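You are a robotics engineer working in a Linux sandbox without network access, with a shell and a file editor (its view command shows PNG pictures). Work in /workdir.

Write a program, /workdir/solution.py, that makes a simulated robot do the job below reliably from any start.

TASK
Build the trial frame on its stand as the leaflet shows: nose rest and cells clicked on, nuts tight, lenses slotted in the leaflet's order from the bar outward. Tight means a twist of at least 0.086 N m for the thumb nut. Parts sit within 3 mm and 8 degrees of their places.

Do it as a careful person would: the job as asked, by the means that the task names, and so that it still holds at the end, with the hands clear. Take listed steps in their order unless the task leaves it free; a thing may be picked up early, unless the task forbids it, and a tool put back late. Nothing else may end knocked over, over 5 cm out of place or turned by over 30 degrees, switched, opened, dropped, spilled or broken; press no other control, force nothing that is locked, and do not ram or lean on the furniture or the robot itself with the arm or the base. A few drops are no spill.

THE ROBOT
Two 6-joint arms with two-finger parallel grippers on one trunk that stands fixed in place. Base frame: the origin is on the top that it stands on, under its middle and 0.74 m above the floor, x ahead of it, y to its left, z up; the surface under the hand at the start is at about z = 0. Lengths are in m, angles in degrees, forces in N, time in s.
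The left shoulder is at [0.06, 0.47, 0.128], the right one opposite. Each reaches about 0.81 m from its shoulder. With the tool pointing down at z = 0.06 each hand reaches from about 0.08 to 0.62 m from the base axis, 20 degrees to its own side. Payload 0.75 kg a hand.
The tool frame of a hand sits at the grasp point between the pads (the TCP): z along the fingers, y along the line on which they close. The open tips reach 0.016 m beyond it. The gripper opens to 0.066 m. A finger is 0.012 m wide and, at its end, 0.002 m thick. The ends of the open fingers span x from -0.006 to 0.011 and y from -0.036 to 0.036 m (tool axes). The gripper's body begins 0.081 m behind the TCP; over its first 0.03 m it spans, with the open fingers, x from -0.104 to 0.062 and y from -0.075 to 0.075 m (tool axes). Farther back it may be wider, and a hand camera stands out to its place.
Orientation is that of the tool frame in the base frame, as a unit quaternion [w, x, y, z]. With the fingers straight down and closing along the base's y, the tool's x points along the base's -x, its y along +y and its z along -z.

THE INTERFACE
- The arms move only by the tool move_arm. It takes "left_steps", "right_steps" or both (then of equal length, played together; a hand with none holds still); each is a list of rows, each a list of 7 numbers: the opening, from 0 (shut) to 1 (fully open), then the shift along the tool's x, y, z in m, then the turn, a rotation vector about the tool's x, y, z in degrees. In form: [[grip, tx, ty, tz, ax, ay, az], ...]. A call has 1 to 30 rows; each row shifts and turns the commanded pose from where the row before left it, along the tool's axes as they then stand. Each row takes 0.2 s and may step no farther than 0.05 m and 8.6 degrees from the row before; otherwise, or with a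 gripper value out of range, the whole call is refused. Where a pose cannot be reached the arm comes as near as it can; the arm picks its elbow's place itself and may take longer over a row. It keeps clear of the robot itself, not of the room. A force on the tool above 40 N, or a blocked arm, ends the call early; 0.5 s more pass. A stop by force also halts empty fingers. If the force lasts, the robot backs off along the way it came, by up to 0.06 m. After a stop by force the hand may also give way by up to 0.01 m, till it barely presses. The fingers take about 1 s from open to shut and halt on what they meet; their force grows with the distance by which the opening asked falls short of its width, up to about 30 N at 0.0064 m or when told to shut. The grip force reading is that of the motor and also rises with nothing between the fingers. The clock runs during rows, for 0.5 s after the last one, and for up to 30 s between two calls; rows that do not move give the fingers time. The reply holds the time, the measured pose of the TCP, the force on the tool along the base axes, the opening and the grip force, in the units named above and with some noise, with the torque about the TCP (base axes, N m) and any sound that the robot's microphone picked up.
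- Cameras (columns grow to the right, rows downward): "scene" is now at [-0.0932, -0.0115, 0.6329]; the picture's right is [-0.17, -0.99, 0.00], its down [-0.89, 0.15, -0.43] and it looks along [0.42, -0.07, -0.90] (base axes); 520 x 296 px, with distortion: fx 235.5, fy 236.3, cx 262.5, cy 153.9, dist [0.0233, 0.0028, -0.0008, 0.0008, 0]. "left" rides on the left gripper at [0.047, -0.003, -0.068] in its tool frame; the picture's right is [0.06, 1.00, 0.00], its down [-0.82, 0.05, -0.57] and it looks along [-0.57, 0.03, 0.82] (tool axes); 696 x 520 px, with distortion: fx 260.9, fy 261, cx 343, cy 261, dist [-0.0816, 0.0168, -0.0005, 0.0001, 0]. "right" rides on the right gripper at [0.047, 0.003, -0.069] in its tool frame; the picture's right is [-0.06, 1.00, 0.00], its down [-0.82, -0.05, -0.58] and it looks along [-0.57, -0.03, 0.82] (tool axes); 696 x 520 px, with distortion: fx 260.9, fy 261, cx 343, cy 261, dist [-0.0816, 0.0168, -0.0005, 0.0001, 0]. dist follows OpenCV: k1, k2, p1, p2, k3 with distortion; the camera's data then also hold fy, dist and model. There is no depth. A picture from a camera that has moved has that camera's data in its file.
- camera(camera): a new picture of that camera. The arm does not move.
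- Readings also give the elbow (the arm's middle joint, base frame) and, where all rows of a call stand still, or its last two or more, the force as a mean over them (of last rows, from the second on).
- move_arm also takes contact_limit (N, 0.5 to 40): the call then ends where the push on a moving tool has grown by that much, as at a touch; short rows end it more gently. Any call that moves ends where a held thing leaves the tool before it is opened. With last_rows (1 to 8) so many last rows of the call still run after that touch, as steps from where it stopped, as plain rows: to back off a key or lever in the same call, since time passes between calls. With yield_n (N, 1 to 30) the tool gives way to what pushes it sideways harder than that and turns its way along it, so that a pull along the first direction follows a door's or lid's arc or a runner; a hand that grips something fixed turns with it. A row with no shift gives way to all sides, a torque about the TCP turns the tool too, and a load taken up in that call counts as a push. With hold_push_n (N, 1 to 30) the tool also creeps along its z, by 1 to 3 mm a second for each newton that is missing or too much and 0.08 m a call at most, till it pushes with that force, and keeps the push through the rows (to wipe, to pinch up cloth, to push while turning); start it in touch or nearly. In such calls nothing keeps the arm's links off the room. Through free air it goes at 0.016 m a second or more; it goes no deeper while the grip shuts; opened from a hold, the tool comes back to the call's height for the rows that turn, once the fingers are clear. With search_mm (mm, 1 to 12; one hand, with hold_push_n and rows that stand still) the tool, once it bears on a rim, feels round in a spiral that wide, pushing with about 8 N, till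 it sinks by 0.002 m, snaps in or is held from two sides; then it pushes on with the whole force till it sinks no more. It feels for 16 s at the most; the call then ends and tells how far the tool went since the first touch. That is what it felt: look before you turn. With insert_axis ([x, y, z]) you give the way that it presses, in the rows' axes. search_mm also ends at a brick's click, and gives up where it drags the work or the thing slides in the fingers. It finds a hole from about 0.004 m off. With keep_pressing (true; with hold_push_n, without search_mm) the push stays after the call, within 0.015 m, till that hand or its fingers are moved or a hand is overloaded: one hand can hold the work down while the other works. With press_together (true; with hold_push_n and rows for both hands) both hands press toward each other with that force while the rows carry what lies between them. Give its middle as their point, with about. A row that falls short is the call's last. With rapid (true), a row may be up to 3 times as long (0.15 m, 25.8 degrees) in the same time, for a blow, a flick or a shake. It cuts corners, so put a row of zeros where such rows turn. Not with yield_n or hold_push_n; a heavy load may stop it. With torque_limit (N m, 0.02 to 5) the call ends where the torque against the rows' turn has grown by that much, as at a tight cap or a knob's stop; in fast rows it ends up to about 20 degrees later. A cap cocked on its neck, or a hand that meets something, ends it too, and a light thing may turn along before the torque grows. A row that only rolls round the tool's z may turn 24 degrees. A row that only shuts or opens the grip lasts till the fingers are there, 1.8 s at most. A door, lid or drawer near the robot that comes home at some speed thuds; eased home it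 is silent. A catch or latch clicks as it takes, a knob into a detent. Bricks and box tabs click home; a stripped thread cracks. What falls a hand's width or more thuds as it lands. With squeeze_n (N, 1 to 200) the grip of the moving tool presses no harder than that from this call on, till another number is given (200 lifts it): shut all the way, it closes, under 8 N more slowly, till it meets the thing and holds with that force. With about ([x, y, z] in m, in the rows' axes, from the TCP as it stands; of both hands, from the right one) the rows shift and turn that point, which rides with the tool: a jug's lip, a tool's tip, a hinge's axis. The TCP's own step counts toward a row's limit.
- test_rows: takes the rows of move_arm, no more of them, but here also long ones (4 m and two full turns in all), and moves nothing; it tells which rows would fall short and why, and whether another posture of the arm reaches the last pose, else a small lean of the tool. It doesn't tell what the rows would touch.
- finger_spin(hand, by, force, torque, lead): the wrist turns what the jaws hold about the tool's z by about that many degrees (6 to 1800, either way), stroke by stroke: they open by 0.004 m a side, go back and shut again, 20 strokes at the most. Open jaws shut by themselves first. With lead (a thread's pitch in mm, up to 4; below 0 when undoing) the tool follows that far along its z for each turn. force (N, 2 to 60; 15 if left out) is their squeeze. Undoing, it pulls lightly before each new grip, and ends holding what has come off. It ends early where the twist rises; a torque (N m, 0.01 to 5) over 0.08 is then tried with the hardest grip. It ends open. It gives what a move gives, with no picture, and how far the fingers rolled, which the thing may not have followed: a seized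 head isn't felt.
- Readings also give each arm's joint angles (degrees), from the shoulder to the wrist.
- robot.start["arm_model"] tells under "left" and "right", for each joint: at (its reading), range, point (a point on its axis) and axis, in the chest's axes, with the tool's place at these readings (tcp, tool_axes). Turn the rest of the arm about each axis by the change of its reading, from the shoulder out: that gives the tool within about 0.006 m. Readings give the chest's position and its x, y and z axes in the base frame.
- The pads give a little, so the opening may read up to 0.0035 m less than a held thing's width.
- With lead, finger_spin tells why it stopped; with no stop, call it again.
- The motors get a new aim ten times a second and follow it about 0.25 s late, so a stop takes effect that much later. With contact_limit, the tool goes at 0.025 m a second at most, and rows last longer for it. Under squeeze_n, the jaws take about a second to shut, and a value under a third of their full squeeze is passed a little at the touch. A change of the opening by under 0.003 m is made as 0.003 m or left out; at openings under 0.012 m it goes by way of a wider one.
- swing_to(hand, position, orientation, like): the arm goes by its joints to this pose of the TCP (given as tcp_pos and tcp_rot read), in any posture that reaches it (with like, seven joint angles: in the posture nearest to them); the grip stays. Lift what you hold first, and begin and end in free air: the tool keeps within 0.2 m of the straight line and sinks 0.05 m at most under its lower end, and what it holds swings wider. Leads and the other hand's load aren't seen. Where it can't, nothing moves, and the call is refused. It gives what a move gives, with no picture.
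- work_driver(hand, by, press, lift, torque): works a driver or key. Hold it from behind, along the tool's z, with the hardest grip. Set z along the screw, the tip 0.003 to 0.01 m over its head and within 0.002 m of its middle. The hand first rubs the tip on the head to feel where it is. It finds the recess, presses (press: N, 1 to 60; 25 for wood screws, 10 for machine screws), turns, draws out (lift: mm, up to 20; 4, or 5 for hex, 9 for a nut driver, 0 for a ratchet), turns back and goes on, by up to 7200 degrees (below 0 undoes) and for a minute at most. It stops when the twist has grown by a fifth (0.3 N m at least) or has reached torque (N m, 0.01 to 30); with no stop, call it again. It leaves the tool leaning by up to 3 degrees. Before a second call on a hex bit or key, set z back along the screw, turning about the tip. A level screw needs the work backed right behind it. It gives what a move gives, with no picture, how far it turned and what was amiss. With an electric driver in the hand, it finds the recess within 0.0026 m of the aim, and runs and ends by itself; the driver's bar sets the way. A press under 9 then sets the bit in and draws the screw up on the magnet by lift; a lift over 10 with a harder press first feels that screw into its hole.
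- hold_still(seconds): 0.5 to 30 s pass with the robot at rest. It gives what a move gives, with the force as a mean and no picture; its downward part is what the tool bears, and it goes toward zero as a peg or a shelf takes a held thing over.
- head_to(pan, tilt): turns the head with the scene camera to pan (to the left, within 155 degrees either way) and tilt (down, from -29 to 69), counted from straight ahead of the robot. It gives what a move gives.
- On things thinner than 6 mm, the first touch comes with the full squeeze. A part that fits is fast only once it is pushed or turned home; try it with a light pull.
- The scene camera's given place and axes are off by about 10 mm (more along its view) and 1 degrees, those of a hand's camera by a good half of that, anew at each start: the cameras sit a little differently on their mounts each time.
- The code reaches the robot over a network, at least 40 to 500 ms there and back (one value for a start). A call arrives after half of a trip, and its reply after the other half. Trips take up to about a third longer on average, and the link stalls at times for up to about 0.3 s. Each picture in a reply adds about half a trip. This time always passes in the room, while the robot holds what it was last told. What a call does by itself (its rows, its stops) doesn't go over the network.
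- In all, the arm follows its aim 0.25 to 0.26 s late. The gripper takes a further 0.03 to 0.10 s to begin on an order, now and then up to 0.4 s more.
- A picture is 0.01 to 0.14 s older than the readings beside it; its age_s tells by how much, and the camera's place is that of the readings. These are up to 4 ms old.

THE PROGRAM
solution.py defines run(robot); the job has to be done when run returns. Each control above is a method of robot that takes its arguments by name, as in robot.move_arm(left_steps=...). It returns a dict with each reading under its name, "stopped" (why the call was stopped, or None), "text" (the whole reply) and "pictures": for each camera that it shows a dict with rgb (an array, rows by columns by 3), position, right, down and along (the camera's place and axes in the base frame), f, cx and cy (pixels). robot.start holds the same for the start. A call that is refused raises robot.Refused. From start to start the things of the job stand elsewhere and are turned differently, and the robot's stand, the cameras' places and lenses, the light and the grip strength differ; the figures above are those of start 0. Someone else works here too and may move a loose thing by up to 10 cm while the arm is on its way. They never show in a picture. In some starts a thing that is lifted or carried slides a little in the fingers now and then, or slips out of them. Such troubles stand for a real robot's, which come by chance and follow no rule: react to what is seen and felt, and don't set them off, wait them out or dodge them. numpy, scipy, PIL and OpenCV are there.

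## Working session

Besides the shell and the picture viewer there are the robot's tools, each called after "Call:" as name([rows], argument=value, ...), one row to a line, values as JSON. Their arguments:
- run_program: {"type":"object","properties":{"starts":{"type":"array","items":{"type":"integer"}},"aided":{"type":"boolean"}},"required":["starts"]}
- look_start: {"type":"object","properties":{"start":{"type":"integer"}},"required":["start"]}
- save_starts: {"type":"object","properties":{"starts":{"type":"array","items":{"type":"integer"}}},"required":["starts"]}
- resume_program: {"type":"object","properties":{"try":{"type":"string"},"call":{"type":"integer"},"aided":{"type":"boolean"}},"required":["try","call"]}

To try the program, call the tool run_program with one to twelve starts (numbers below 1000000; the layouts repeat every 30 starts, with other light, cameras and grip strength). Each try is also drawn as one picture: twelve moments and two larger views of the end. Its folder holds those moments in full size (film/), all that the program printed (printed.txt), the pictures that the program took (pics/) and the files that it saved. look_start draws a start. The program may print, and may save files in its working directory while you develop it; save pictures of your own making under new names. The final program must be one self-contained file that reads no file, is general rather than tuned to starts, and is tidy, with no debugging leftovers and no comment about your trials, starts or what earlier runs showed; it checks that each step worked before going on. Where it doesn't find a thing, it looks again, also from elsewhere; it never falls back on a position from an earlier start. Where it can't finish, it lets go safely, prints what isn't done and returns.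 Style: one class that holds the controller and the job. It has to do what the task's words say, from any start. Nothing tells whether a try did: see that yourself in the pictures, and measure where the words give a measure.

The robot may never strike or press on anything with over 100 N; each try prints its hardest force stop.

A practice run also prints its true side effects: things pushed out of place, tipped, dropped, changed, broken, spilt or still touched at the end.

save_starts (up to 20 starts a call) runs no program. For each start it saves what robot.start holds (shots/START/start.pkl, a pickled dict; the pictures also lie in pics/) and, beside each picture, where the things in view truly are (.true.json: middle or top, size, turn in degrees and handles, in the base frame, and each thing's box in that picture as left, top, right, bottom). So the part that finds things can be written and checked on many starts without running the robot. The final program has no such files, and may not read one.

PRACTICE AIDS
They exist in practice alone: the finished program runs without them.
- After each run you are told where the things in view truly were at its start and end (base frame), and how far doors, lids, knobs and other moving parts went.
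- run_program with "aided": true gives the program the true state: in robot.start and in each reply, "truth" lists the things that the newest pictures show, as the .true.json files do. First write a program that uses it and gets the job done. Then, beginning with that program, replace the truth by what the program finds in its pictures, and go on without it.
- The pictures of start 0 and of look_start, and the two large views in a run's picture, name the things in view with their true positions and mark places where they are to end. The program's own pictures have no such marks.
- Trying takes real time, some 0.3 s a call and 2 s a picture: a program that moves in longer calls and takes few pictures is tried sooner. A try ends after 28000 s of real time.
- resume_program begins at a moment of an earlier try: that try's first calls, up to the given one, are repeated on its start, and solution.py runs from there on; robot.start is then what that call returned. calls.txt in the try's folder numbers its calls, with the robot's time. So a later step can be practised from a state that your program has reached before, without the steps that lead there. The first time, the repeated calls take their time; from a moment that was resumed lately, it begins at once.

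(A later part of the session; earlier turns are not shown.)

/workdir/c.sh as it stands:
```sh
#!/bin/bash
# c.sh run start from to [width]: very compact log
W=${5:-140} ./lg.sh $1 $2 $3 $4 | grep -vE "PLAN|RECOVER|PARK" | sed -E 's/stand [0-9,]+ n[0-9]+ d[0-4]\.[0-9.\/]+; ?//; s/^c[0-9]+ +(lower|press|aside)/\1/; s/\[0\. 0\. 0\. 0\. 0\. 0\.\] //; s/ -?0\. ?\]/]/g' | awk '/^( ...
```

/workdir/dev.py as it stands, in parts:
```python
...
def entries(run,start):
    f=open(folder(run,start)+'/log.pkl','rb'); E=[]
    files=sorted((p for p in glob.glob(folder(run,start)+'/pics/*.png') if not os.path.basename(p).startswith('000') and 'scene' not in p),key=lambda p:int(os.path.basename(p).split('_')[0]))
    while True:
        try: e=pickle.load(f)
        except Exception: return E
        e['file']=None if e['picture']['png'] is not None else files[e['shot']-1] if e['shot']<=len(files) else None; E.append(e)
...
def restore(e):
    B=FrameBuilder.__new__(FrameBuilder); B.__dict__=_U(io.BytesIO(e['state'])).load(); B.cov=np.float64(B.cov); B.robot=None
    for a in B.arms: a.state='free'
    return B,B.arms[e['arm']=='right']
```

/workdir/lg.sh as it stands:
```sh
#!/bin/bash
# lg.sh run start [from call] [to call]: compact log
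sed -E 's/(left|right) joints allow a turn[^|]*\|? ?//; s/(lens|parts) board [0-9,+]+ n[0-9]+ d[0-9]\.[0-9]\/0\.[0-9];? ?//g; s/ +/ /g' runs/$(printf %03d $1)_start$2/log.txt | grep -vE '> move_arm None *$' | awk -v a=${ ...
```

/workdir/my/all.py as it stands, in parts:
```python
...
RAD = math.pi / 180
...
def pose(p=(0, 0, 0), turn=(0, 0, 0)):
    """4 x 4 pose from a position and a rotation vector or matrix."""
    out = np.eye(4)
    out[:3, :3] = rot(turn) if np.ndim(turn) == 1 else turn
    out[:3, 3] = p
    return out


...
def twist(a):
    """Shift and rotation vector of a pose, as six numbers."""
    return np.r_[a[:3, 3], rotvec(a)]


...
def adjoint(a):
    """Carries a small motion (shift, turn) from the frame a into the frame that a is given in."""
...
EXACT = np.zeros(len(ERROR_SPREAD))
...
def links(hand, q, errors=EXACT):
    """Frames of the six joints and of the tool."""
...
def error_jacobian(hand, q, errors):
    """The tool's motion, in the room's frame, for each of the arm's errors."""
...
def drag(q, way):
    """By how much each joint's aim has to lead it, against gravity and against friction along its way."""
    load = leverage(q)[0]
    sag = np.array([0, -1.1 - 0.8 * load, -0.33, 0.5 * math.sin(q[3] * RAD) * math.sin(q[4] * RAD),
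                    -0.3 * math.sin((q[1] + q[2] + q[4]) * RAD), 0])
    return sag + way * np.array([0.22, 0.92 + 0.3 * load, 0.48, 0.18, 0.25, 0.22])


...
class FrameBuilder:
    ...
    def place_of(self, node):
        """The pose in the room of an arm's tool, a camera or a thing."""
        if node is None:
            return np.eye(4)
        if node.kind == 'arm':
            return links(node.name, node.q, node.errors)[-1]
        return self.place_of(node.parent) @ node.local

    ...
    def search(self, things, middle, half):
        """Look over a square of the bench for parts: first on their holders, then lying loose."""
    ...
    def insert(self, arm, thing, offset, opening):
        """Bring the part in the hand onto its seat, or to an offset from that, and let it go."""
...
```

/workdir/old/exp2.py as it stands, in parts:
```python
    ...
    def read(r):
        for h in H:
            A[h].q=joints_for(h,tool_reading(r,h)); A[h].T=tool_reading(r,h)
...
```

```bash
cd /workdir && cat tr.py v.py | head -70; python - <<'EOF'
from dev import *
E=entries(22,49)
for e in E:
    if e['shot'] in (16,32,35,38,41,44,45,49):
        B,arm=restore(e); print(e['shot'],arm.name,arm.q,B.place_of(arm)[:3,3],B.place_of(arm)[:3,2],'stand',twist(B.place_of(B.stand)))
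EOF
sed -n 140,152p runs/022_start49/calls.txt | cut -c1-260
```

```text
# tr.py run start [shot from] [shot to]: changes of the true poses of the frame's parts relative to the stand
exec(open('dev.py').read()); import re
SH={'bridge bar':'bar','lens cell':'cell','thumb nut':'nut','nose rest':'rest','side arm':'arm','minus sphere lens':'red','plus sphere lens':'black','minus cylinder lens':'yellow','plus cylinder lens':'blue','filter lens':'green','prism lens':'white'}
run,s=int(sys.argv[1]),int(sys.argv[2]); a,b=[int(x) for x in sys.argv[3:5]] or (0,999); only=os.environ.get('K','').split(',')
L=open(folder(run,s)+'/log.txt').read(); calls={int(k):int(c) for c,k in re.findall(r'c(\d+) +#(\d+)',L)}; last={}; S=None
for e in entries(run,s):
    T=e['truth'] or []; o=[]
    for t in T:
        if t['name']=='trial frame stand':
            S=turn_z(t['yaw'],np.array(t['centre'])*(1000,1000,0)); v=(*S[:2,3].round().astype(int).tolist(),t['yaw'])
            if 'S' not in last or np.abs(np.subtract(v,last['S'])).max()>1: o.append(f'STAND{v}'.replace(' ','')); last['S']=v
    for t in T if S is not None else []:
        if t['name'] in SH and (only==[''] or SH[t['name']] in only):
            p=carry(inv(S),np.array(t['centre'])*1000)
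            if abs(p[0])<95 and abs(p[1])<90 and p[2]<105:
                k=SH[t['name']]+('LR'[int(p[0]>0)] if SH[t['name']] in('cell','nut','arm') else ''); v=(*p.round().astype(int).tolist(),round(wrap(t['yaw']-yaw_of(S))),t['tilt'])
                if k not in last or np.abs(np.subtract(v,last[k])).max()>1: o.append(f'{k}({v[0]},{v[1]},{v[2]} y{v[3]} t{v[4]})'); last[k]=v
    if o and a<=e['shot']<=b: print(f"#{e['shot']} c{calls.get(e['shot'],'')} {[w for w in e['where'] if w not in('advance','work','build','run','see','see_seat','look_at','approach','come_down_on','look_around')][-1:]}".replace("'",''),' '.join(o))
# v.py run start shots... : pictures with the models after replaying the look; prints the truth of things on the stand
exec(open('dev.py').read())
run,s=int(sys.argv[1]),int(sys.argv[2]); E={e['shot']:e for e in entries(run,s)}; ims=[]
TN={'bridge bar':'bar','lens cell':'cell','thumb nut':'nut','nose rest':'nose rest','side arm':'side arm','minus sphere lens':'red lens','plus sphere lens':'black lens','minus cylinder lens':'yellow lens','plus cylinder lens':'blue lens','filter lens':'green lens','prism lens':'white lens'}
Z=float(os.environ.get('Z',1.3)); box_=[int(x) for x in os.environ.get('BOX','150,20,550,330').split(',')]
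for a in sys.argv[3:]:
    e=E[int(a.rstrip('r'))]; B,arm=restore(e); p=pic(e); v=B.snap(arm,p)
    if a[-1]!='r':
        B.track_plates(v)
        for t in B.parts:
            if t.state in('held','placed'): B.track(v,t)
    items=[] if a[-1]=='r' else [(t.shape,B.place_of(t),B.sight(v,t,B.place_of(t))[1]) for t in B.things if t.state!='unseen' and B.in_view(v,t)>0 and (t in B.parts or os.environ.get('P'))]
    im=draw(p['rgb'],v,items,Z,flip=False); x0,y0,x1,y1=[int(k*Z) for k in box_]; im=np.ascontiguousarray(im[y0:y1,x0:x1][::-1,::-1]); cv2.putText(im,a,(3,14),0,0.5,(255,0,255),1); ims.append(im)
    T=e['truth'] or []; S=[t for t in T if t['name']=='trial frame stand']
    if S and os.environ.get('T','1')=='1':
        S=turn_z(S[0]['yaw'],np.array(S[0]['centre'])*(1000,1000,0)); o=[]
        for t in T:
            if t['name'] in TN:
                c=carry(inv(S),np.array(t['centre'])*1000)
                if abs(c[0])<100 and abs(c[1])<90: o.append(f"{TN[t['name']]} {(c-SHAPES[TN[t['name']]].middle-(0,-30,76)).round().astype(int)} y{wrap(t['yaw']-yaw_of(S)):.0f} t{t['tilt']}")
        print(a,'; '.join(o))
tile(ims,width=int(os.environ.get('WIDTH',1600)))
16 right [58.31 40.91 53.75  0.6  84.87 53.65] [340.42  -1.73  92.63] [ 0.02  0.02 -1.  ] stand [333.05  27.5    0.     0.     0.     5.47]
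32 right [58.52 41.44 51.91  0.73 87.57 54.34] [337.62  -2.32  96.95] [ 0.01 -0.   -1.  ] stand [333.78  27.87   0.     0.     0.     5.5 ]
35 right [58.34 42.1  45.    0.6  93.92 54.01] [340.55  -1.83 126.86] [ 0.01 -0.   -1.  ] stand [333.73  27.89   0.     0.     0.     5.5 ]
38 right [58.13 42.16 45.58  1.07 93.8  53.35] [339.86  -3.3  123.3 ] [-0.   -0.01 -1.  ] stand [333.86  27.91   0.     0.     0.     5.53]
41 right [58.29 42.38 44.33  0.52 94.38 53.73] [341.3   -1.68 127.56] [ 0.01 -0.01 -1.  ] stand [333.69  28.07   0.     0.     0.     5.55]
44 right [58.24 42.17 44.51  1.18 94.29 53.72] [339.57  -1.01 128.73] [ 0.  0. -1.] stand [333.65  28.16   0.     0.     0.     5.51]
45 right [57.66 43.45 45.25 -1.06 99.48 52.87] [339.99 -25.49 114.41] [-0.03 -0.12 -0.99] stand [333.75  28.11   0.     0.     0.     5.52]
49 left [59.42 37.52 43.43  9.86 93.35 66.27] [313.56  -9.72 179.8 ] [-0.08 -0.12 -0.99] stand [333.55  28.06   0.     0.     0.     5.55]
140 248.6 s move_arm
141 249.8 s move_arm
142 251.0 s move_arm
143 252.1 s move_arm
144 253.1 s move_arm
145 254.1 s move_arm
146 255.1 s move_arm
147 256.1 s move_arm
148 257.1 s move_arm
149 258.2 s move_arm
150 260.2 s move_arm
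151 260.5 s camera
152 264.0 s move_arm
```

```bash
cd /workdir && python - <<'EOF'
from dev import *
for s in (31,32,33,34,36,39,47,49,50,51,52,54):
    E=entries(22,s)
    for e in (E[min(35,len(E)-1)],E[-1]):
        B,arm=restore(e)
        print(s,e['shot'],' | '.join(f"{a.name[0]} mean {a.bias.mean(0)[:3]} half {(a.bias[1]-a.bias[0])[[0,1,2,4]]/2}" for a in B.arms))
EOF
ls runs/022_start49; cat rp.py | head -30
```

```text
31 34 l mean [ 0.14 -0.01 -0.14] half [-0.01 -0.   -0.02 -0.02] | r mean [-0.01 -0.23  0.22] half [-0.01  0.07  0.07  0.05]
31 137 l mean [ 0.18 -0.27  0.15] half [-0.07  0.07 -0.08  0.04] | r mean [-0.05 -0.01 -0.34] half [-0.06  0.16 -0.09 -0.05]
32 34 l mean [ 0.04 -0.18  0.18] half [-0.02  0.06 -0.04  0.08] | r mean [ 0.07 -0.12  0.03] half [-0.07 -0.01  0.06 -0.03]
32 196 l mean [-0.32 -0.04  0.14] half [-0.    0.2   0.03  0.01] | r mean [-0.04 -0.05 -0.18] half [-0.07  0.35  0.49  0.25]
33 34 l mean [-0.1   0.12 -0.34] half [-0.08  0.06 -0.01 -0.02] | r mean [-0.03  0.   -0.05] half [-0.06  0.06 -0.07 -0.11]
33 146 l mean [ 0.05 -0.27  0.38] half [-0.08  0.12 -0.12 -0.07] | r mean [ 0.13 -0.   -0.36] half [-0.1   0.17  0.07 -0.05]
34 34 l mean [-0.02 -0.07  0.06] half [-0.01  0.1   0.06  0.02] | r mean [ 0.12  0.01 -0.34] half [-0.05  0.07  0.02 -0.01]
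34 210 l mean [ 0.22 -0.17  0.14] half [-0.04  0.26  0.1   0.1 ] | r mean [-0.11 -0.13  0.19] half [-0.11  0.18  0.14 -0.02]
36 34 l mean [ 0.02 -0.07  0.04] half [-0.03  0.03  0.   -0.02] | r mean [-0.02 -0.36  0.3 ] half [-0.06  0.16 -0.07  0.01]
36 183 l mean [ 0.02 -0.01 -0.31] half [-0.04  0.01  0.04 -0.04] | r mean [-0.03 -0.32  0.18] half [-0.13  0.19 -0.17 -0.06]
39 34 l mean [ 0.12  0.06 -0.29] half [-0.05 -0.05 -0.05 -0.02] | r mean [-0.09 -0.22  0.11] half [-0.04  0.22 -0.1  -0.07]
39 275 l mean [-0.06 -0.03 -0.32] half [ 0.01  0.02 -0.13 -0.05] | r mean [-0.11 -0.33  0.34] half [ 0.02  0.12  0.02 -0.02]
47 34 l mean [-0.05 -0.05 -0.07] half [-0.04  0.06  0.03  0.03] | r mean [ 0.07 -0.13  0.08] half [ 0.02 -0.05 -0.06 -0.07]
47 183 l mean [ 0.1  -0.29  0.14] half [-0.08  0.19 -0.07 -0.05] | r mean [ 0.16 -0.34  0.04] half [ 0.02  0.06 -0.14 -0.12]
49 34 l mean [-0.04 -0.02 -0.13] half [-0.07 -0.01 -0.01  0.03] | r mean [-0.02 -0.16 -0.14] half [-0.09  0.06 -0.09 -0.04]
49 75 l mean [-0.04 -0.18  0.08] half [-0.09 -0.01 -0.09  0.01] | r mean [0.17 0.11 0.03] half [-0.11  0.14  0.05 -0.06]
50 34 l mean [-0.11 -0.07  0.11] half [-0.04  0.06  0.07 -0.01] | r mean [ 0.07  0.03 -0.3 ] half [-0.01 -0.04 -0.06  0.01]
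50 234 l mean [ 0.14 -0.02 -0.04] half [-0.1   0.27  0.1   0.  ] | r mean [-0.19 -0.39  0.1 ] half [ 0.02  0.04 -0.03  0.  ]
51 34 l mean [-0.1  -0.02 -0.01] half [ 0.    0.04 -0.07 -0.07] | r mean [ 0.07  0.   -0.17] half [-0.1  -0.05  0.05 -0.02]
51 224 l mean [ 0.18 -0.13 -0.08] half [-0.08  0.14 -0.13 -0.05] | r mean [-0.63 -0.08  0.25] half [ 0.01 -0.01 -0.06  0.01]
52 34 l mean [ 0.04 -0.16 -0.16] half [-0.01 -0.01 -0.04 -0.03] | r mean [-0.14 -0.01 -0.1 ] half [-0.04  0.01 -0.05 -0.15]
52 129 l mean [0.05 0.03 0.29] half [-0.06 -0.    0.07  0.02] | r mean [ 0.05  0.02 -0.44] half [-0.02  0.03 -0.02 -0.08]
54 34 l mean [ 0.05 -0.22  0.21] half [-0.05  0.13 -0.    0.01] | r mean [-0.    0.16 -0.14] half [-0.02 -0.02 -0.01 -0.08]
54 170 l mean [-0.13 -0.27  0.21] half [-0.03  0.13 -0.09  0.  ] | r mean [-0.11  0.21 -0.55] half [-0.08  0.07 -0.02 -0.09]
calls.txt
film
film.png
log.pkl
log.txt
pics
printed.txt
solution.py
states
# rp.py run pattern starts... : replay the looks in which a thing matching the pattern did not show
exec(open('dev.py').read()); import re
run,pat=int(sys.argv[1]),sys.argv[2]
for s in sys.argv[3:]:
    E={e['shot']:e for e in entries(run,int(s))}; o=[]
    for l in open(folder(run,int(s))+'/log.txt'):
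        m=re.search(r'#(\d+) .*!([a-z ]*(?:'+pat+r')[a-z ]*) (\d+)',l)
        if m and m[2]!='lens board':
            e=E[int(m[1])]; B,arm=restore(e); v=B.snap(arm,pic(e)); B.track_plates(v); t=[t for t in B.things if t.name==m[2]][0]
            f=B.fit(v,t); o.append(f"#{m[1]}{t.state[0]} {m[3]}>{merit(f)*100:.0f}{'' if B.track(v,t,LEEWAY[t.state]) else '!'}")
    print(s,' '.join(o))
```

```bash
cd /workdir && for s in 31 32 33 34 36 39 47 50 51 52 54; do echo "== $s"; ./lg.sh 22 $s | awk '/INSERT|PUSH_HOME/{if(buf~/P/)print name, buf; name=$0; sub(/ +/," ",name); buf=""} /lower/{last=$3" "$4" "$5" "$6" "$7} /press/{if(buf=="")buf="L "last; $1="";$2=""; buf=buf" P"$0} /snap/{if(buf!="")buf=buf" SNAP"} END{if(buf~/P/)print name, buf}' | sed -E 's/  +/ /g; s/\[ /[/g; s/ \]/]/g; s/(\.[0-9])[0-9]/\1/g' | cut -c1-330; done
```

```text
== 31
c98 INSERT right nose rest [0. 0. 0. 0. 0. 0.] 30.7 L -5.7 0.7 [1.3 0.2 P -0.8 [-0.1 2.7 18.4]
c159 INSERT left left cell [0. 0. 0. 0. 0. 0.] 30.7 L -11.0 -0.1 [2.2 -5.2 P 0.0 [0.3 -9. 6.2] P -0.0 [2.9 -13.7 10.6] P -0.3 [1.5 -11. 12.5] P -0.4 [1. -6. 12.3] P -0.4 [1. -5. 11.4] SNAP P -1.2 [3.7 -19.7 16.7]
c238 INSERT right right cell [0. 0. 0. 0. 0. 0.] 30.7 L -5.5 0.6 [-1.3 -1.9 11.3] P -1.0 [4.8 0. 18.3]
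== 32
c114 PUSH_HOME nose rest L -9.0 0.7 [7.1 -9.6 P -0.0 [6.5 -9.2 8.] P 0.0 [10.5 -13.2 12.4] P 0.2 [3.4 -5.1 9.7] P -0.3 [8.3 -11.3 12.1] P -0.5 [3.1 -3.2 10.2] P -12.7 [0.3 -2.1 5.1]
c142 PUSH_HOME nose rest L -3.0 0.1 [5.8 -8.2 P -0.7 [5. -7.9 5.9] P -3.9 [-2. 3.5 0.1] P -8.0 [-5.2 8.2 -1.3]
c175 PUSH_HOME nose rest L -3.0 -0.2 [3.9 -9. P -0.1 [6.1 -4.9 13.9] P -0.1 [-5.1 4.9 11.7] P 0.1 [-1.4 4.9 8.9] P -0.1 [2.5 -3.6 12.9] P -0.3 [3.4 -6.2 17.1] P -0.3 [4.4 -4.5 19.7] P -0.1 [2.1 -4.1 19.1] P -0.3 [4.5 -5.4 24.] SNAP P -1.1 [5.3 -8. 28.5]
c213 INSERT left left cell [0. 0. 0. 0. 0. 0.] 30.7 L -10.8 -0.3 [6.4 -8.9 P -0.1 [4.2 -10.3 8.8] P -0.1 [6.7 -11.7 10.4] P -0.1 [1.3 -4.6 10.6] P 0.0 [3.2 -9.1 11.9] P -0.1 [2.1 -4.3 8.7] P -0.2 [10.3 -16. 15.1]
c241 PUSH_HOME left cell L -6.0 0.6 [5.7 8.3 P -0.0 [1.1 0. 7.] P -0.1 [5.1 8.3 8.7] P -0.1 [-1.5 -3.6 7.4] P -0.2 [0.8 1.5 10.3] SNAP P -1.6 [-0.4 -0.5 6.2]
c284 INSERT left right cell [0. 0. 0. 0. 0. 0.] 30.7 L -2.4 0.5 [5. -7.3 P -0.0 [4.6 -5.1 8.1] P -0.1 [7. -11.8 11.6] P 0.3 [3.6 -4.4 11.1] P 0.2 [9.8 -12.1 11.9] P 0.2 [7.3 -11.9 16.1] P 0.2 [5.5 -5.3 13.3] P 0.2 [3.7 -7.4 14.2] P 0.2 [7.9 -9.9 16.7] SNAP P -1.0 [11.5 -14.3 20.6]
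== 33
c132 PUSH_HOME nose rest L -9.0 1.1 [4.1 -7.5 P 0.2 [-0.9 2.5 9.3] P 0.5 [1.2 -3.6 10.3] P 0.6 [-3.1 0.8 10.9] P 0.3 [1.5 -4.4 14.2] P 0.0 [0.9 -3.4 15.1] SNAP P -1.0 [-1.4 4.4 17.]
== 34
c196 PUSH_HOME nose rest L -6.0 -0.7 [-0.1 -1. 12.9] P -0.4 [1.9 -2.8 16.7] SNAP P -1.1 [-0.4 -2.8 19.9]
c257 INSERT right left cell [0. 0. 0. 0. 0. 0.] 30.7 L -8.7 0.6 [2.8 9.4 5.8] P -0.0 [2. 6.9 9.3] P -0.1 [2. 6.3 9.2] P -0.1 [1.9 5.1 10.5] P -0.1 [2.1 2.4 13.8] P -0.1 [1.8 11.7 15.3] P -0.2 [3.9 7.1 16.2] P -0.6 [2.2 9.9 18.6] SNAP P -1.0 [2.7 8.4 22.2]
c334 INSERT right right cell [0. 0. 0. 0. 0. 0.] 30.7 L -11.3 -0.3 [1.9 7.1 P -0.5 [-0.3 -1.5 12.2]
== 36
c455 PUSH_HOME nose rest L 0.0 0.0 [1. 1.5 P 0.0 [0.9 1.6 12.7] P -0.3 [3.5 7.9 18.7] P -0.4 [0.7 5.7 18.5] SNAP P -0.9 [5.6 7.3 21.3]
c510 PUSH_HOME left cell L -3.0 0.7 [-0.1 -1.4 10.3] P -1.2 [1.4 4.7 16.6]
c853 INSERT right right cell [0. 0. 0. 0. 0. 0.] 30.7 L -5.1 -0.7 [-1.4 -1.4 9.4] P -0.2 [1.3 -1.7 9.5] SNAP P -1.1 [-0.2 4.7 16.3]
== 39
c153 INSERT right nose rest [0. 0. 0. 0. 0. 0.] 30.7 L -7.6 -1.2 [1.4 -4.1 P -0.3 [3. 6.7 16.7] P -0.4 [1.5 1.5 19.5] SNAP P -1.2 [0.7 1.4 18.6]
c246 INSERT right left cell [0. 0. 0. 0. 0. 0.] 30.7 L -5.5 0.5 [1.1 -5.4 P -1.2 [-1.2 1.9 12.7]
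c325 INSERT right right cell [0. 0. 0. 0. 0. 0.] 30.7 L -5.5 0.4 [-0.7 -6.4 11.6] P -0.6 [-1. -2. 11.2] SNAP P -1.3 [2.1 0.1 14.6]
== 47
c105 INSERT right nose rest [0. 0. 0. 0. 0. 0.] 30.7 L -5.4 -0.4 [1.3 2.5 P -0.1 [2.2 3.4 16.6] P -0.1 [0.9 1.5 17.7] SNAP P -0.9 [3.3 2.6 20.]
c175 INSERT right left cell [0. 0. 0. 0. 0. 0.] 30.7 L -2.5 0.5 [0.5 -0.8 P -1.0 [1.5 6.3 13.7]
c248 INSERT right right cell [0. 0. 0. 0. 0. 0.] 30.7 L -2.5 0.8 [-0.8 1.1 14. P -0.1 [3.6 1.9 14.7] P -0.2 [0.2 4.1 18.1] SNAP P -1.1 [2.8 4.4 19.]
== 50
c107 INSERT right nose rest [0. 0. 0. 0. 0. 0.] 30.7 L -11.4 -0.0 [4.3 8.6 9.3] P -0.0 [4.4 7.1 11.5] P -0.1 [4.9 7.9 11.3] P -0.1 [3.7 5.8 10.7] P -0.1 [1.8 4.1 13.4] P -0.2 [5.6 8.2 14.7] P -0.1 [2.8 5.4 16.1] P -0.1 [3.5 4.2 16.9] P -0.2 [5.3 11.5 19.] P -0.3 [4.8 8.1 20.5] SNAP P -1.4 [7.1 13.4 24.7]
== 51
c107 INSERT right nose rest [0. 0. 0. 0. 0. 0.] 30.7 L -2.8 0.7 [0.9 1.3 9.5] P -0.2 [1. 1.3 13.9] P -0.1 [1.7 3.2 17.2] SNAP P -1.0 [-1.1 -1.1 14.6]
c174 PUSH_HOME left cell L -6.0 0.8 [0.7 -3.8 P -0.0 [-1.6 3.7 17.9] SNAP P -0.7 [-4.6 9.7 13.7]
== 52
c76 INSERT left nose rest [0. 0. 0. 0. 0. 0.] 30.7 L -5.4 -0.1 [0.8 -0.6 P -0.1 [3.7 -5. 12.9] P -0.0 [4.6 -7.4 14.3] P -0.1 [4.3 -9.8 17.1] P -0.1 [3.2 -3.3 17.2] SNAP P -0.8 [2.9 -7.2 16.5]
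c186 PUSH_HOME left cell L -6.0 0.8 [3.7 7.2 7. P 0.3 [-1.8 -3. 0.5] P 0.1 [-3.1 -7.1 2.4] P 0.0 [1.4 1.3 10.] P 0.1 [-3.4 -5.6 7.9] P -0.0 [-2.4 -5.6 16.3] SNAP P -1.1 [-1.7 -3.6 17.9]
== 54
c83 INSERT left nose rest [0. 0. 0. 0. 0. 0.] 30.7 L -5.1 -0.8 [2.6 -4.1 P 0.1 [-4.7 6. 10.6] P -0.0 [0.8 -1. 15.6] P -0.1 [-1.3 -1. 17.2] SNAP P -1.1 [0.8 -4.1 20.9]
c148 PUSH_HOME left cell L -3.0 0.6 [1.2 -2.2 P -0.1 [0.9 -1.7 15.6] SNAP P -1.0 [-1. -1.1 18.2]
```

```bash
cd /workdir && cat > my/q22.py <<'EOF'
import sys; sys.path.insert(0,'/workdir')
from dev import *
def taus(a):
    T=links(a.name,a.q)[-1]; J=(adjoint(pose(-T[:3,3]))@error_jacobian(a.name,a.q,EXACT))[:,:6]
    return -(a.force@J[:3]/1000/RAD+a.torque@J[3:])
for start in (32,47,49,50,54):
    E=entries(22,start); D={'left':[],'right':[]}
    for e in E:
        B,arm=restore(e)
        if arm.aim is None or not arm.sure: continue
        a=arm; D[a.name].append(np.r_[a.aim-a.q-drag(a.q,0*a.q),taus(a),a.way])
    for h,d in D.items():
        d=np.array(d)
        if len(d)<20: continue
        o=[]
        for j in range(6):
            k,c=np.polyfit(d[:,j],d[:,6+j],1); r=d[:,6+j]-k*d[:,j]-c
            o.append(f'k{k:.2f} c{c:.2f} r{r.std():.2f} e{d[:,j].std():.2f} t{d[:,6+j].std():.2f}')
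        print(start,h[0],' | '.join(o))
EOF
python my/q22.py
```

```text
32 l k-0.14 c-0.05 r0.33 e0.24 t0.34 | k0.19 c-0.08 r1.18 e1.14 t1.20 | k1.89 c0.09 r1.53 e0.65 t1.96 | k-0.14 c0.06 r0.17 e0.26 t0.18 | k-1.17 c-0.06 r1.35 e0.39 t1.43 | k0.01 c0.00 r0.02 e0.37 t0.02
32 r k0.44 c-0.03 r0.29 e0.15 t0.29 | k0.23 c0.11 r1.18 e1.10 t1.21 | k1.54 c0.14 r1.47 e0.74 t1.86 | k-0.13 c-0.02 r0.11 e0.14 t0.11 | k-1.27 c0.28 r1.24 e0.45 t1.36 | k0.03 c-0.00 r0.02 e0.30 t0.02
47 l k0.03 c0.02 r0.32 e0.20 t0.32 | k0.61 c0.04 r0.93 e1.10 t1.14 | k2.14 c0.12 r1.03 e0.57 t1.59 | k-0.04 c-0.02 r0.11 e0.20 t0.12 | k-0.83 c0.10 r0.88 e0.34 t0.92 | k0.01 c-0.00 r0.02 e0.32 t0.02
47 r k0.46 c-0.08 r0.30 e0.17 t0.31 | k0.32 c0.41 r1.00 e0.98 t1.05 | k1.80 c-0.29 r1.05 e0.64 t1.57 | k0.00 c0.02 r0.13 e0.18 t0.13 | k-1.08 c0.29 r0.99 e0.39 t1.07 | k0.02 c0.00 r0.02 e0.23 t0.02
49 l k0.02 c0.04 r0.30 e0.15 t0.30 | k0.24 c0.00 r0.82 e1.01 t0.86 | k2.10 c-0.23 r1.15 e0.52 t1.58 | k0.01 c-0.01 r0.11 e0.16 t0.11 | k-1.32 c-0.05 r1.13 e0.32 t1.21 | k0.05 c0.01 r0.03 e0.34 t0.03
49 r k0.15 c0.14 r0.35 e0.17 t0.35 | k-0.08 c-0.33 r0.99 e0.95 t0.99 | k1.87 c-0.20 r1.59 e0.59 t1.93 | k0.12 c0.05 r0.10 e0.18 t0.10 | k-0.53 c-0.66 r1.48 e0.36 t1.49 | k0.03 c0.00 r0.02 e0.29 t0.02
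50 l k-0.06 c0.01 r0.42 e0.20 t0.42 | k0.70 c-0.03 r0.82 e1.07 t1.10 | k2.30 c0.08 r0.81 e0.52 t1.45 | k-0.10 c0.03 r0.18 e0.24 t0.18 | k-0.49 c0.05 r0.86 e0.35 t0.88 | k-0.01 c-0.00 r0.03 e0.38 t0.03
50 r k0.42 c0.03 r0.28 e0.18 t0.29 | k0.35 c-0.01 r0.85 e0.98 t0.92 | k1.60 c0.28 r1.22 e0.52 t1.47 | k0.00 c0.02 r0.14 e0.15 t0.14 | k-0.76 c0.14 r1.02 e0.30 t1.05 | k0.02 c0.00 r0.02 e0.28 t0.03
54 l k0.24 c0.07 r0.32 e0.16 t0.32 | k0.35 c-0.01 r0.86 e1.04 t0.93 | k1.98 c-0.29 r1.02 e0.46 t1.37 | k-0.04 c0.01 r0.14 e0.18 t0.14 | k-1.10 c-0.06 r0.94 e0.33 t1.01 | k0.02 c0.00 r0.02 e0.26 t0.02
54 r k0.51 c-0.02 r0.25 e0.14 t0.26 | k0.63 c0.10 r0.92 e0.97 t1.10 | k2.10 c0.91 r0.98 e0.55 t1.51 | k-0.07 c0.01 r0.11 e0.16 t0.12 | k-1.14 c0.51 r0.84 e0.30 t0.91 | k0.01 c0.01 r0.02 e0.31 t0.02
```

```bash
cd /workdir && python - <<'EOF'
import re,numpy as np
np.set_printoptions(precision=2,suppress=True,linewidth=190)
num=r'-?\d+\.?\d*'
for s in (31,32,33,34,36,39,47,49,50,51,52,54):
    L=open(f'runs/022_start{s}/log.txt').read().split('\n')
    A=[];lat=[];lag=[];seq=[];n=0;N=[]
    for l in L+['']:
        if ' aside ' in l: n+=1; A.append(max(map(float,re.findall(num,l.split('aside')[1]))))
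        if re.search(r'c\d+ +[A-Z_]{4,}',l) and n: N.append(n); n=0
        if ' lower ' in l: seq.append(list(map(float,re.findall(num,l.split('lower')[1]))))
        elif seq:
            q=np.array(seq); seq=[]
            if len(q)<9:
                for k in range(len(q)):
                    if q[k,1]-q[-1,1]>2: lat.append(np.hypot(*q[k,5:7])); lag.append(q[k,1]-q[k,0])
    print(s,'attempts',np.bincount(N),'aside',np.percentile(A,[50,90]),'free lat',np.percentile(lat,[50,90,100]),'lag',np.percentile(lag,[0,10,50,90,100]))
EOF
```

```text
31 attempts [ 0 18  3  1] aside [0.6 1.2] free lat [0.32 1.07 1.84] lag [-3.12 -0.95  1.14  3.    4.2 ]
32 attempts [ 0 27 11  5] aside [0.75 1.5 ] free lat [0.76 1.77 2.48] lag [-3.4  -1.16  0.64  3.48  7.01]
33 attempts [ 0 22  4  1  1] aside [0.7  1.36] free lat [0.73 1.21 1.27] lag [-3.7  -1.78  1.06  2.55  4.22]
34 attempts [ 0 32  6  5] aside [0.6  1.42] free lat [0.62 1.2  1.5 ] lag [-1.43 -0.47  1.69  3.95  6.62]
36 attempts [ 0  8  4 17  6] aside [1.4 2.4] free lat [0.83 1.31 2.48] lag [-1.53 -0.36  1.91  4.29  5.67]
39 attempts [ 0 26  8 12  4] aside [1.   2.66] free lat [0.76 1.51 1.96] lag [-5.57 -0.53  1.82  3.8   5.89]
47 attempts [ 0 30  5  4] aside [0.6  1.29] free lat [0.45 1.4  1.72] lag [-3.16 -0.06  1.12  2.67  3.63]
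49 attempts [0 7 3 1] aside [0.55 1.6 ] free lat [0.73 1.24 1.33] lag [-1.41 -0.79  0.81  2.01  2.9 ]
50 attempts [ 0 28  9  9  1] aside [0.8  1.94] free lat [0.64 1.14 1.71] lag [-2.63 -0.7   0.83  3.15  5.19]
51 attempts [ 0 21 10 11  2] aside [1.   1.99] free lat [0.7  1.59 3.7 ] lag [-2.76 -0.74  0.52  2.07  3.28]
52 attempts [ 0 14  7  0  1] aside [0.8  2.24] free lat [0.62 1.27 1.35] lag [-2.04 -0.91  0.59  2.86  3.51]
54 attempts [ 0 26  9  1  1] aside [0.7 1.4] free lat [0.57 1.09 1.81] lag [-2.35 -0.98  0.49  2.76  6.16]
```

```bash
cd /workdir && ./c.sh 22 39 1093 1245 130 | cut -c1-520 | head -60; K=bar,cell,black,red python tr.py 22 39 180 260
```

```text
c1093 #217 R black lens 60,60 n91 d1.0/1.5
c1093 INSERT right black lens [0. 0. 9. 0. 0.] 16.70
c1096 #218 R black lens 65,65 n93 d0.2/0.9; right cell 56,57 n360 d1.1/0.5; bar 54,59 n194 d1.5/0.8
c1098 #219 R black lens 65,66 n92 d0.1/0.5; right cell 53,55 n454 d1.6/0.4
c1104 #220 R black lens 48,49 n91 d0.2/1.0; right cell 58,58 n405 d2.0/0.2
aside [1.4 1.5]; c1111 #221 R black lens 65,66 n88 d0.1/0.1; right cell 57,56 n401 d2.0/0.3
aside [2.9 3. ]; aside [0.4 0.4]; lower 5.00 6.79 [ 2.5 5.6 12.9] [-1.4 0.3]; lower 2.00 6.35 [ 3.9 4.1 16.7] [-1.5 -0.]; c1119 SETBACK the black lens does not go in
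c1120 INSERT right black lens [0. 0. 9. 0. 0.] 16.70
c1122 #222 R black lens 65,65 n88 d0.1/0.3; right cell 54,56 n383 d2.0/0.2; bar 58,63 n190 d2.0/0.2
c1124 #223 R black lens 66,67 n88 d0.2/0.1; right cell 56,58 n477 d2.1/0.1
c1130 #224 R black lens 55,56 n88 d0.3/0.1; right cell 61,60 n421 d1.7/0.2
aside [1.2 1.1]; c1137 #225 R black lens 63,63 n86 d0.1/0.3; right cell 57,57 n391 d1.7/0.1
aside [2.8 3. ]; aside [0.2 0.2]; lower 5.00 8.89 [1.5 2.4 3.3] [-0.5 -0.6]; lower 2.00 7.25 [3.7 7.5 8.4] [-1.2 -0.6]; lower -1.00 6.99 [ 3.4 6.5 10.6] [-1.1 -0.6]; c1146 SETBACK the black lens does not go in
c1147 INSERT right black lens [0. 0. 9. 0. 0.] 16.70
c1149 #226 R black lens 66,66 n86 d0.2/0.1; right cell 58,58 n392 d2.0/0.2; bar 57,60 n196 d1.9/0.2
c1151 #227 R black lens 68,68 n86 d0.3/0.1; right cell 53,55 n453 d1.8/0.1
c1157 #228 R black lens 63,63 n87 d0.1/0.2; right cell 55,58 n399 d1.9/0.3
aside [3.1 3.2]; c1164 #229 R black lens 59,60 n87 d0.2/0.1; right cell 58,57 n448 d1.6/0.1
aside [1.5 1.4]; aside [0.6 0.6]; lower 5.00 8.71 [ 1. -2.3 4.7] [-1.5 -0.2]; lower 2.00 8.19 [3.9 1.4 6. ] [-1.9 -0.3]; lower -1.00 6.67 [ 4. 5.3 14.8] [-2.1 -0.5]; lower -4.00 6.60 [ 3.7 4.1 13.8] [-2.1 -0.9]; c1174 SETBACK the black lens does not go in
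c1175 INSERT right black lens [ 0. 0. 10. 0. 0.] 16.70
c1177 #230 R black lens 68,68 n87 d0.2/0.2; right cell 53,54 n388 d3.2/0.2; bar 59,62 n186 d3.3/0.3
c1179 #231 R black lens 65,65 n87 d0.2/0.2; right cell 55,57 n395 d2.0/0.1
c1185 #232 R black lens 67,67 n87 d0.1/0.1; right cell 56,59 n383 d2.0/0.1
aside [3.4 3.3]; c1192 #233 R black lens 65,65 n87 d0.2/0.2; right cell 58,57 n383 d1.8/0.4
aside [2.8 2.9]; aside [0.5 0.5]; lower 3.99 7.30 [1. 2.6 6.9] [-0.1 0.]; lower 0.99 6.94 [ 1.7 2.1 14.2] [-0.2 -1.2]; c1200 SETBACK the black lens does not go in
c1201 INSERT right black lens [ 0. 0. 10. 0. 0.] 16.70
c1203 #234 R black lens 67,67 n87 d0.1/0.3; right cell 59,58 n369 d2.3/0.1; bar 60,62 n183 d2.2/0.1
c1205 #235 R black lens 68,69 n87 d0.2/0.1; right cell 55,56 n431 d2.2/0.2
c1211 #236 R black lens 56,55 n87 d0.1/0.0; right cell 59,60 n420 d2.3/0.2
aside [1.7 1.8]; c1218 #237 R black lens 56,52 n87 d0.2/0.1; right cell 57,57 n442 d1.4/0.1
aside [1.4 1.3]; aside [0.6 0.5]; lower 4.00 6.89 [2.4 4.3 3.6] [-0.5 -0.8]; lower 1.00 4.80 [0.9 4.8 0.9] [-0. 0.5]; lower -2.00 -2.41 [-0.4 -4. 1. ] [-0. 0.4]; c1231 #238 R right cell 56,58 n478 d4.3/0.3; black lens 57,57 n116 d5.2/1.3
c1231 sits True [0.1 0.9] 0.55 [0.]
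c1231 PICK right yellow lens grasp[ 0. 0. 38.]z[ 0. 0. -1.]y[ 0. -1.] 26.70
c1233 #239 R yellow lens 69,68 n113 d0.8/0.7
c1235 #240 R yellow lens 73 n134 d1.2/0.4
aside [0.1]; lower 0.09 0.20 [0.5 0.1 3.8] [ 0.6 -0.1]; c1243 opening 1.70
c1245 #241 R !parts board 54,42+3 n86; yellow lens 68,68 n88 d0.5/0.7
c1245 INSERT right yellow lens [0. 0. 9. 0. 0.] 16.70

"solution.py", line 2389, in build
any(self.attempt(self.get_bearings) for _ in range(3)) and self.work():

"solution.py", line 2376, in work
thing)

"solution.py", line 2310, in attempt


"solution.py", line 2473, in advance
s.now>LIMIT: raise TimeoutError

TimeoutError

#211 c1043 [insert] red(-31,-52,81 y-1 t4)
#212 c1049 [insert] bar(0,-30,76 y0 t2) red(-30,-44,70 y-1 t3) cellL(-31,-41,48 y0 t2) cellR(32,-41,48 y0 t2)
#214 c1078 [check_fit] bar(1,-30,76 y0 t0) red(-33,-43,51 y0 t8) cellL(-32,-42,48 y0 t0) cellR(33,-42,48 y0 t0)
#219 c1098 [insert] black(35,-53,84 y-1 t1)
#220 c1104 [insert] black(34,-44,66 y-1 t1)
#221 c1111 [insert] black(34,-46,69 y0 t2)
#223 c1124 [insert] black(35,-50,82 y0 t2)
#224 c1130 [insert] black(34,-44,68 y0 t2)
#225 c1137 [insert] black(33,-46,69 y0 t1)
#227 c1151 [insert] black(34,-52,85 y0 t2)
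#228 c1157 [insert] black(33,-45,68 y0 t2)
#229 c1164 [insert] black(36,-44,64 y0 t2)
#231 c1179 [insert] black(29,-50,82 y0 t2)
#232 c1185 [insert] black(32,-46,67 y0 t2)
#233 c1192 [insert] black(33,-45,70 y0 t2)
#235 c1205 [insert] black(33,-52,81 y0 t1)
#236 c1211 [insert] black(34,-43,66 y0 t2)
#238 c1231 [check_fit] STAND(228,-35,-173.0) black(30,-42,51 y0 t8) cellL(-32,-40,48 y0 t0)
```

```bash
cd /workdir && ./c.sh 22 34 111 200 150 | cut -c1-330; K=bar,rest python tr.py 22 34 0 50; echo; ./c.sh 22 39 376 445 150 | cut -c1-330;  K=bar,arm,nut python tr.py 22 39 60 175
```

```text
c111 #28 R !lens board 40 n143; nose rest 51,52 n209 d0.5/1.5
c111 INSERT right nose rest 35.50
c114 #29 R nose rest 44,42+10 n203 d0.3/0.7; bar 59,59 n470 d1.3/0.5
c116 #30 R nose rest 39,39+10 n200 d0.4/0.5; bar 59,60 n152 d0.6/0.0
c122 #31 R nose rest 43,43+10 n192 d0.5/0.2; !bar 40,49 n58
aside [0.5 0.5]; lower 9.40 10.54 [-0.2 -4.4 2.7] [-1.3 0.5]; lower 6.40 7.25 [-0.7 -5.4 2.9] [-1.1 -0.4]; lower 3.40 2.97 [ 1.4 -0.9 2.3] [1. 0.5]; lower 0.40 0.96 [-3.6 -6.4 2.4] [-0.2 -0.4]; lower -2.60 -0.23 [ 5.4 -3.8 7.8] [-0.8 -0.1]; lower -5.37 -0.10 [ 3.6 -5. 8.2] [-0.8 -0.1]; lower -8.27 -0.17 [ 2.5 -8. 11.7] [-0.7 -0.
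c133 sits False [0. 0. 1.] 0.00 [1.]
c133 EXAMINE nose rest
c136 #33 L stand 67,67 n653 d0.7/0.2
c138 #34 L 
c140 #35 L stand 70,69 n479 d0.2/0.2
c140 PUSH_HOME nose rest
c142 #36 L bar 48,66 n209 d4.4/2.3; nose rest 48,54 n140 d4.1/1.6
c142 SETBACK the bar is not as it was
c142 EXAMINE bar
c144 #37 L stand 67,67 n497 d0.7/0.1
c146 #38 L 
c148 #39 L 
c148 PUSH_HOME bar
c150 #40 L !parts board 38 n87
c152 #41 L bar 48,50 n155 d0.6/0.2
aside [1.1]; aside [0.4]; lower -0.00 1.97 [-0.5 -1. 2.7] [ 0.1 -0.]; lower -3.00 0.96 [ 1.9 -4.8 10.5] [-0.3 1.6]; lower -6.00 0.76 [ 2.1 -9.2 8.2] [-0.5 1.9]; lower -9.00 0.75 [ 2.3 -9.6 10. ] [-0.5 1.9]; c170 #42 L !parts board 47 n101; bar 38,47 n140 d4.2/5.6
c170 sits True [ 0.1 -4.5 6.5] 3.81 [4. 8.9]
c170 EXAMINE bar
c172 #43 L 
c174 #44 L 
c176 #45 L 
c176 PUSH_HOME bar
c178 #46 L 
c180 #47 L bar 64,64 n343 d1.0/0.7
aside [0.2]; lower 0.00 1.52 [0.2 1.3 4.6] [-0.5 0.1]; lower -3.00 1.02 [ 1.2 -1.3 8.9] [-0.7 0.9]; c190 #48 L bar 53,65 n349 d5.8/1.7
c190 sits True [-0.4 -0.3 1.9] 1.60 [3.3 0.4]
c190 EXAMINE bar
c192 #49 L stand 66,65 n520 d0.9/0.2
c194 #50 L 
c196 #51 L 
c196 PUSH_HOME nose rest
c198 #52 L bar 64,64 n304 d0.3/1.5; nose rest 25,57 n160 d2.6/6.7
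c200 #53 L bar 61,62 n296 d0.4/0.2; nose rest 57,58 n173 d0.6/0.2
#0 c [calibrate] STAND(237,22,-158.0)
#14 c40 [insert] bar(2,-30,96 y-1 t0)
#15 c46 [insert] bar(2,-31,81 y0 t1)
#16 c53 [insert] bar(2,-30,83 y0 t1)
#17 c67 [check_fit] bar(1,-30,76 y0 t0)
#30 c116 [insert] rest(1,-21,91 y1 t0)
#31 c122 [insert] rest(0,-26,75 y0 t1)
#32 c133 [check_fit] bar(-1,-33,85 y-1 t17) rest(0,-25,75 y-1 t17)
#33 c136 [examine] bar(-1,-32,80 y-2 t6) rest(0,-27,66 y-2 t6)
#42 c170 [check_fit] bar(0,-30,79 y-1 t9) rest(0,-26,66 y-2 t9)
#48 c190 [check_fit] bar(-1,-31,76 y0 t0) rest(0,-25,63 y1 t0)

c376 #83 L left side arm 65,65 n342 d0.9/0.8
c376 INSERT left left side arm 22.80
c380 #84 L left side arm 62,64 n343 d0.3/0.3; !bar 28,30 n20
c382 #85 L left side arm 64,60 n341 d0.1/0.1; !bar 32,43 n37
c388 #86 L left side arm 66,60 n343 d0.0/0.0; bar 38,44 n36 d0.3/1.6
aside [1.3 1.3]; c395 #87 L left side arm 66,62 n344 d0.0/0.0; bar 41,38 n34 d0.3/1.1
aside [1.2 1.2]; aside [0.6 0.6]; lower 9.50 10.56 [-0.9 0.8 0.9] [-0.9 0.1]; lower 6.50 9.99 [ 1. -1. 0.9] [0.7 0.6]; lower 3.50 7.83 [ 0.1 -3. 6.1] [0.5 1.9]; lower 0.50 4.84 [ 1.7 -6.1 1. ] [ 0.3 -0.1]; lower -2.50 3.39 [ 0.2 -0.6 6. ] [-0.2 0.3]; lower -5.50 0.97 [ 1.2 -1.8 10.4] [-0.5 1.]; lower -8.50 1.01 [ 3.5 -7.6 8.1] [
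c412 sits True [-0.4 0.2 3.1] 7.05 [4.5]
c412 EXAMINE left side arm
c415 #89 R 
c417 #90 R 
c419 #91 R stand 61,61 n372 d1.3/0.0
c419 PUSH_HOME left side arm
c421 #92 R bar 58,55 n216 d0.7/1.2; left side arm 71 n145 d0.9/1.6
c421 SETBACK the bar is not as it was
c421 EXAMINE bar
c423 #93 R stand 71,71 n414 d0.6/0.1
c425 #94 R stand 67,68 n323 d1.0/0.1
c428 #95 L 
c428 PUSH_HOME left side arm
c430 #96 L bar 66,66 n299 d0.5/0.7; left side arm 68,71 n145 d1.4/0.8
c432 #97 L bar 65,66 n402 d0.5/1.0; left side arm 67,69 n145 d1.5/0.8
aside [1.2]; aside [1.2]; 
"solution.py", line 2389, in build
any(self.attempt(self.get_bearings) for _ in range(3)) and self.work():

"solution.py", line 2376, in work
thing)

"solution.py", line 2310, in attempt


"solution.py", line 2473, in advance
s.now>LIMIT: raise TimeoutError

TimeoutError

#80 c361 [check_fit] bar(0,-31,76 y0 t6)
#85 c382 [insert] armL(-71,35,100 y0 t1)
#86 c388 [insert] armL(-70,34,84 y0 t1)
#88 c412 [check_fit] armL(-71,33,70 y0 t8)
#98 c456 [check_fit] bar(0,-29,76 y0 t0) armL(-70,33,67 y0 t0)
#103 c482 [insert] armR(70,32,93 y1 t3)
#104 c488 [insert] armR(70,34,78 y1 t3)
#105 c499 [check_fit] armR(70,35,67 y0 t0)
#114 c531 [insert] nutL(-70,-28,97 y-97 t1)
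#115 c538 [insert] nutL(-69,-28,99 y-97 t2)
#119 c551 [insert] nutL(-70,-28,101 y-97 t2)
#120 c558 [insert] nutL(-71,-31,93 y-97 t2)
#124 c571 [insert] nutL(-70,-29,97 y-97 t2)
#126 c597 [check_fit] nutL(-71,-30,90 y-97 t0)
#129 c620 [check_fit] nutL(-70,-30,88 y153 t0)
#132 c643 [check_fit] bar(-1,-32,79 y-1 t3) armL(-70,33,68 y-1 t3) armR(70,30,70 y-1 t5) nutL(-72,-31,86 y-59 t3)
#135 c680 [check_fit] nutL(-71,-30,86 y-103 t3)
#160 c810 [pick] bar(-1,-32,104 y-1 t3) armL(-71,34,92 y0 t3) armR(70,23,79 y-1 t21)
#163 c817 [insert] bar(1,-29,98 y1 t0) armL(-71,34,90 y1 t0) armR(71,30,74 y1 t16)
#164 c823 [insert] bar(-1,-29,85 y0 t0) armL(-73,35,76 y1 t0) armR(70,34,70 y0 t6) nutL(-70,-29,95 y-101 t0)
#165 c830 [insert] armL(-71,34,76 y1 t0) armR(70,32,70 y0 t6) nutL(-70,-31,95 y-101 t0)
#166 c838 [check_fit] bar(1,-30,76 y0 t0) armL(-71,35,67 y1 t0) armR(70,34,67 y0 t0) nutL(-70,-30,86 y-101 t0)
```

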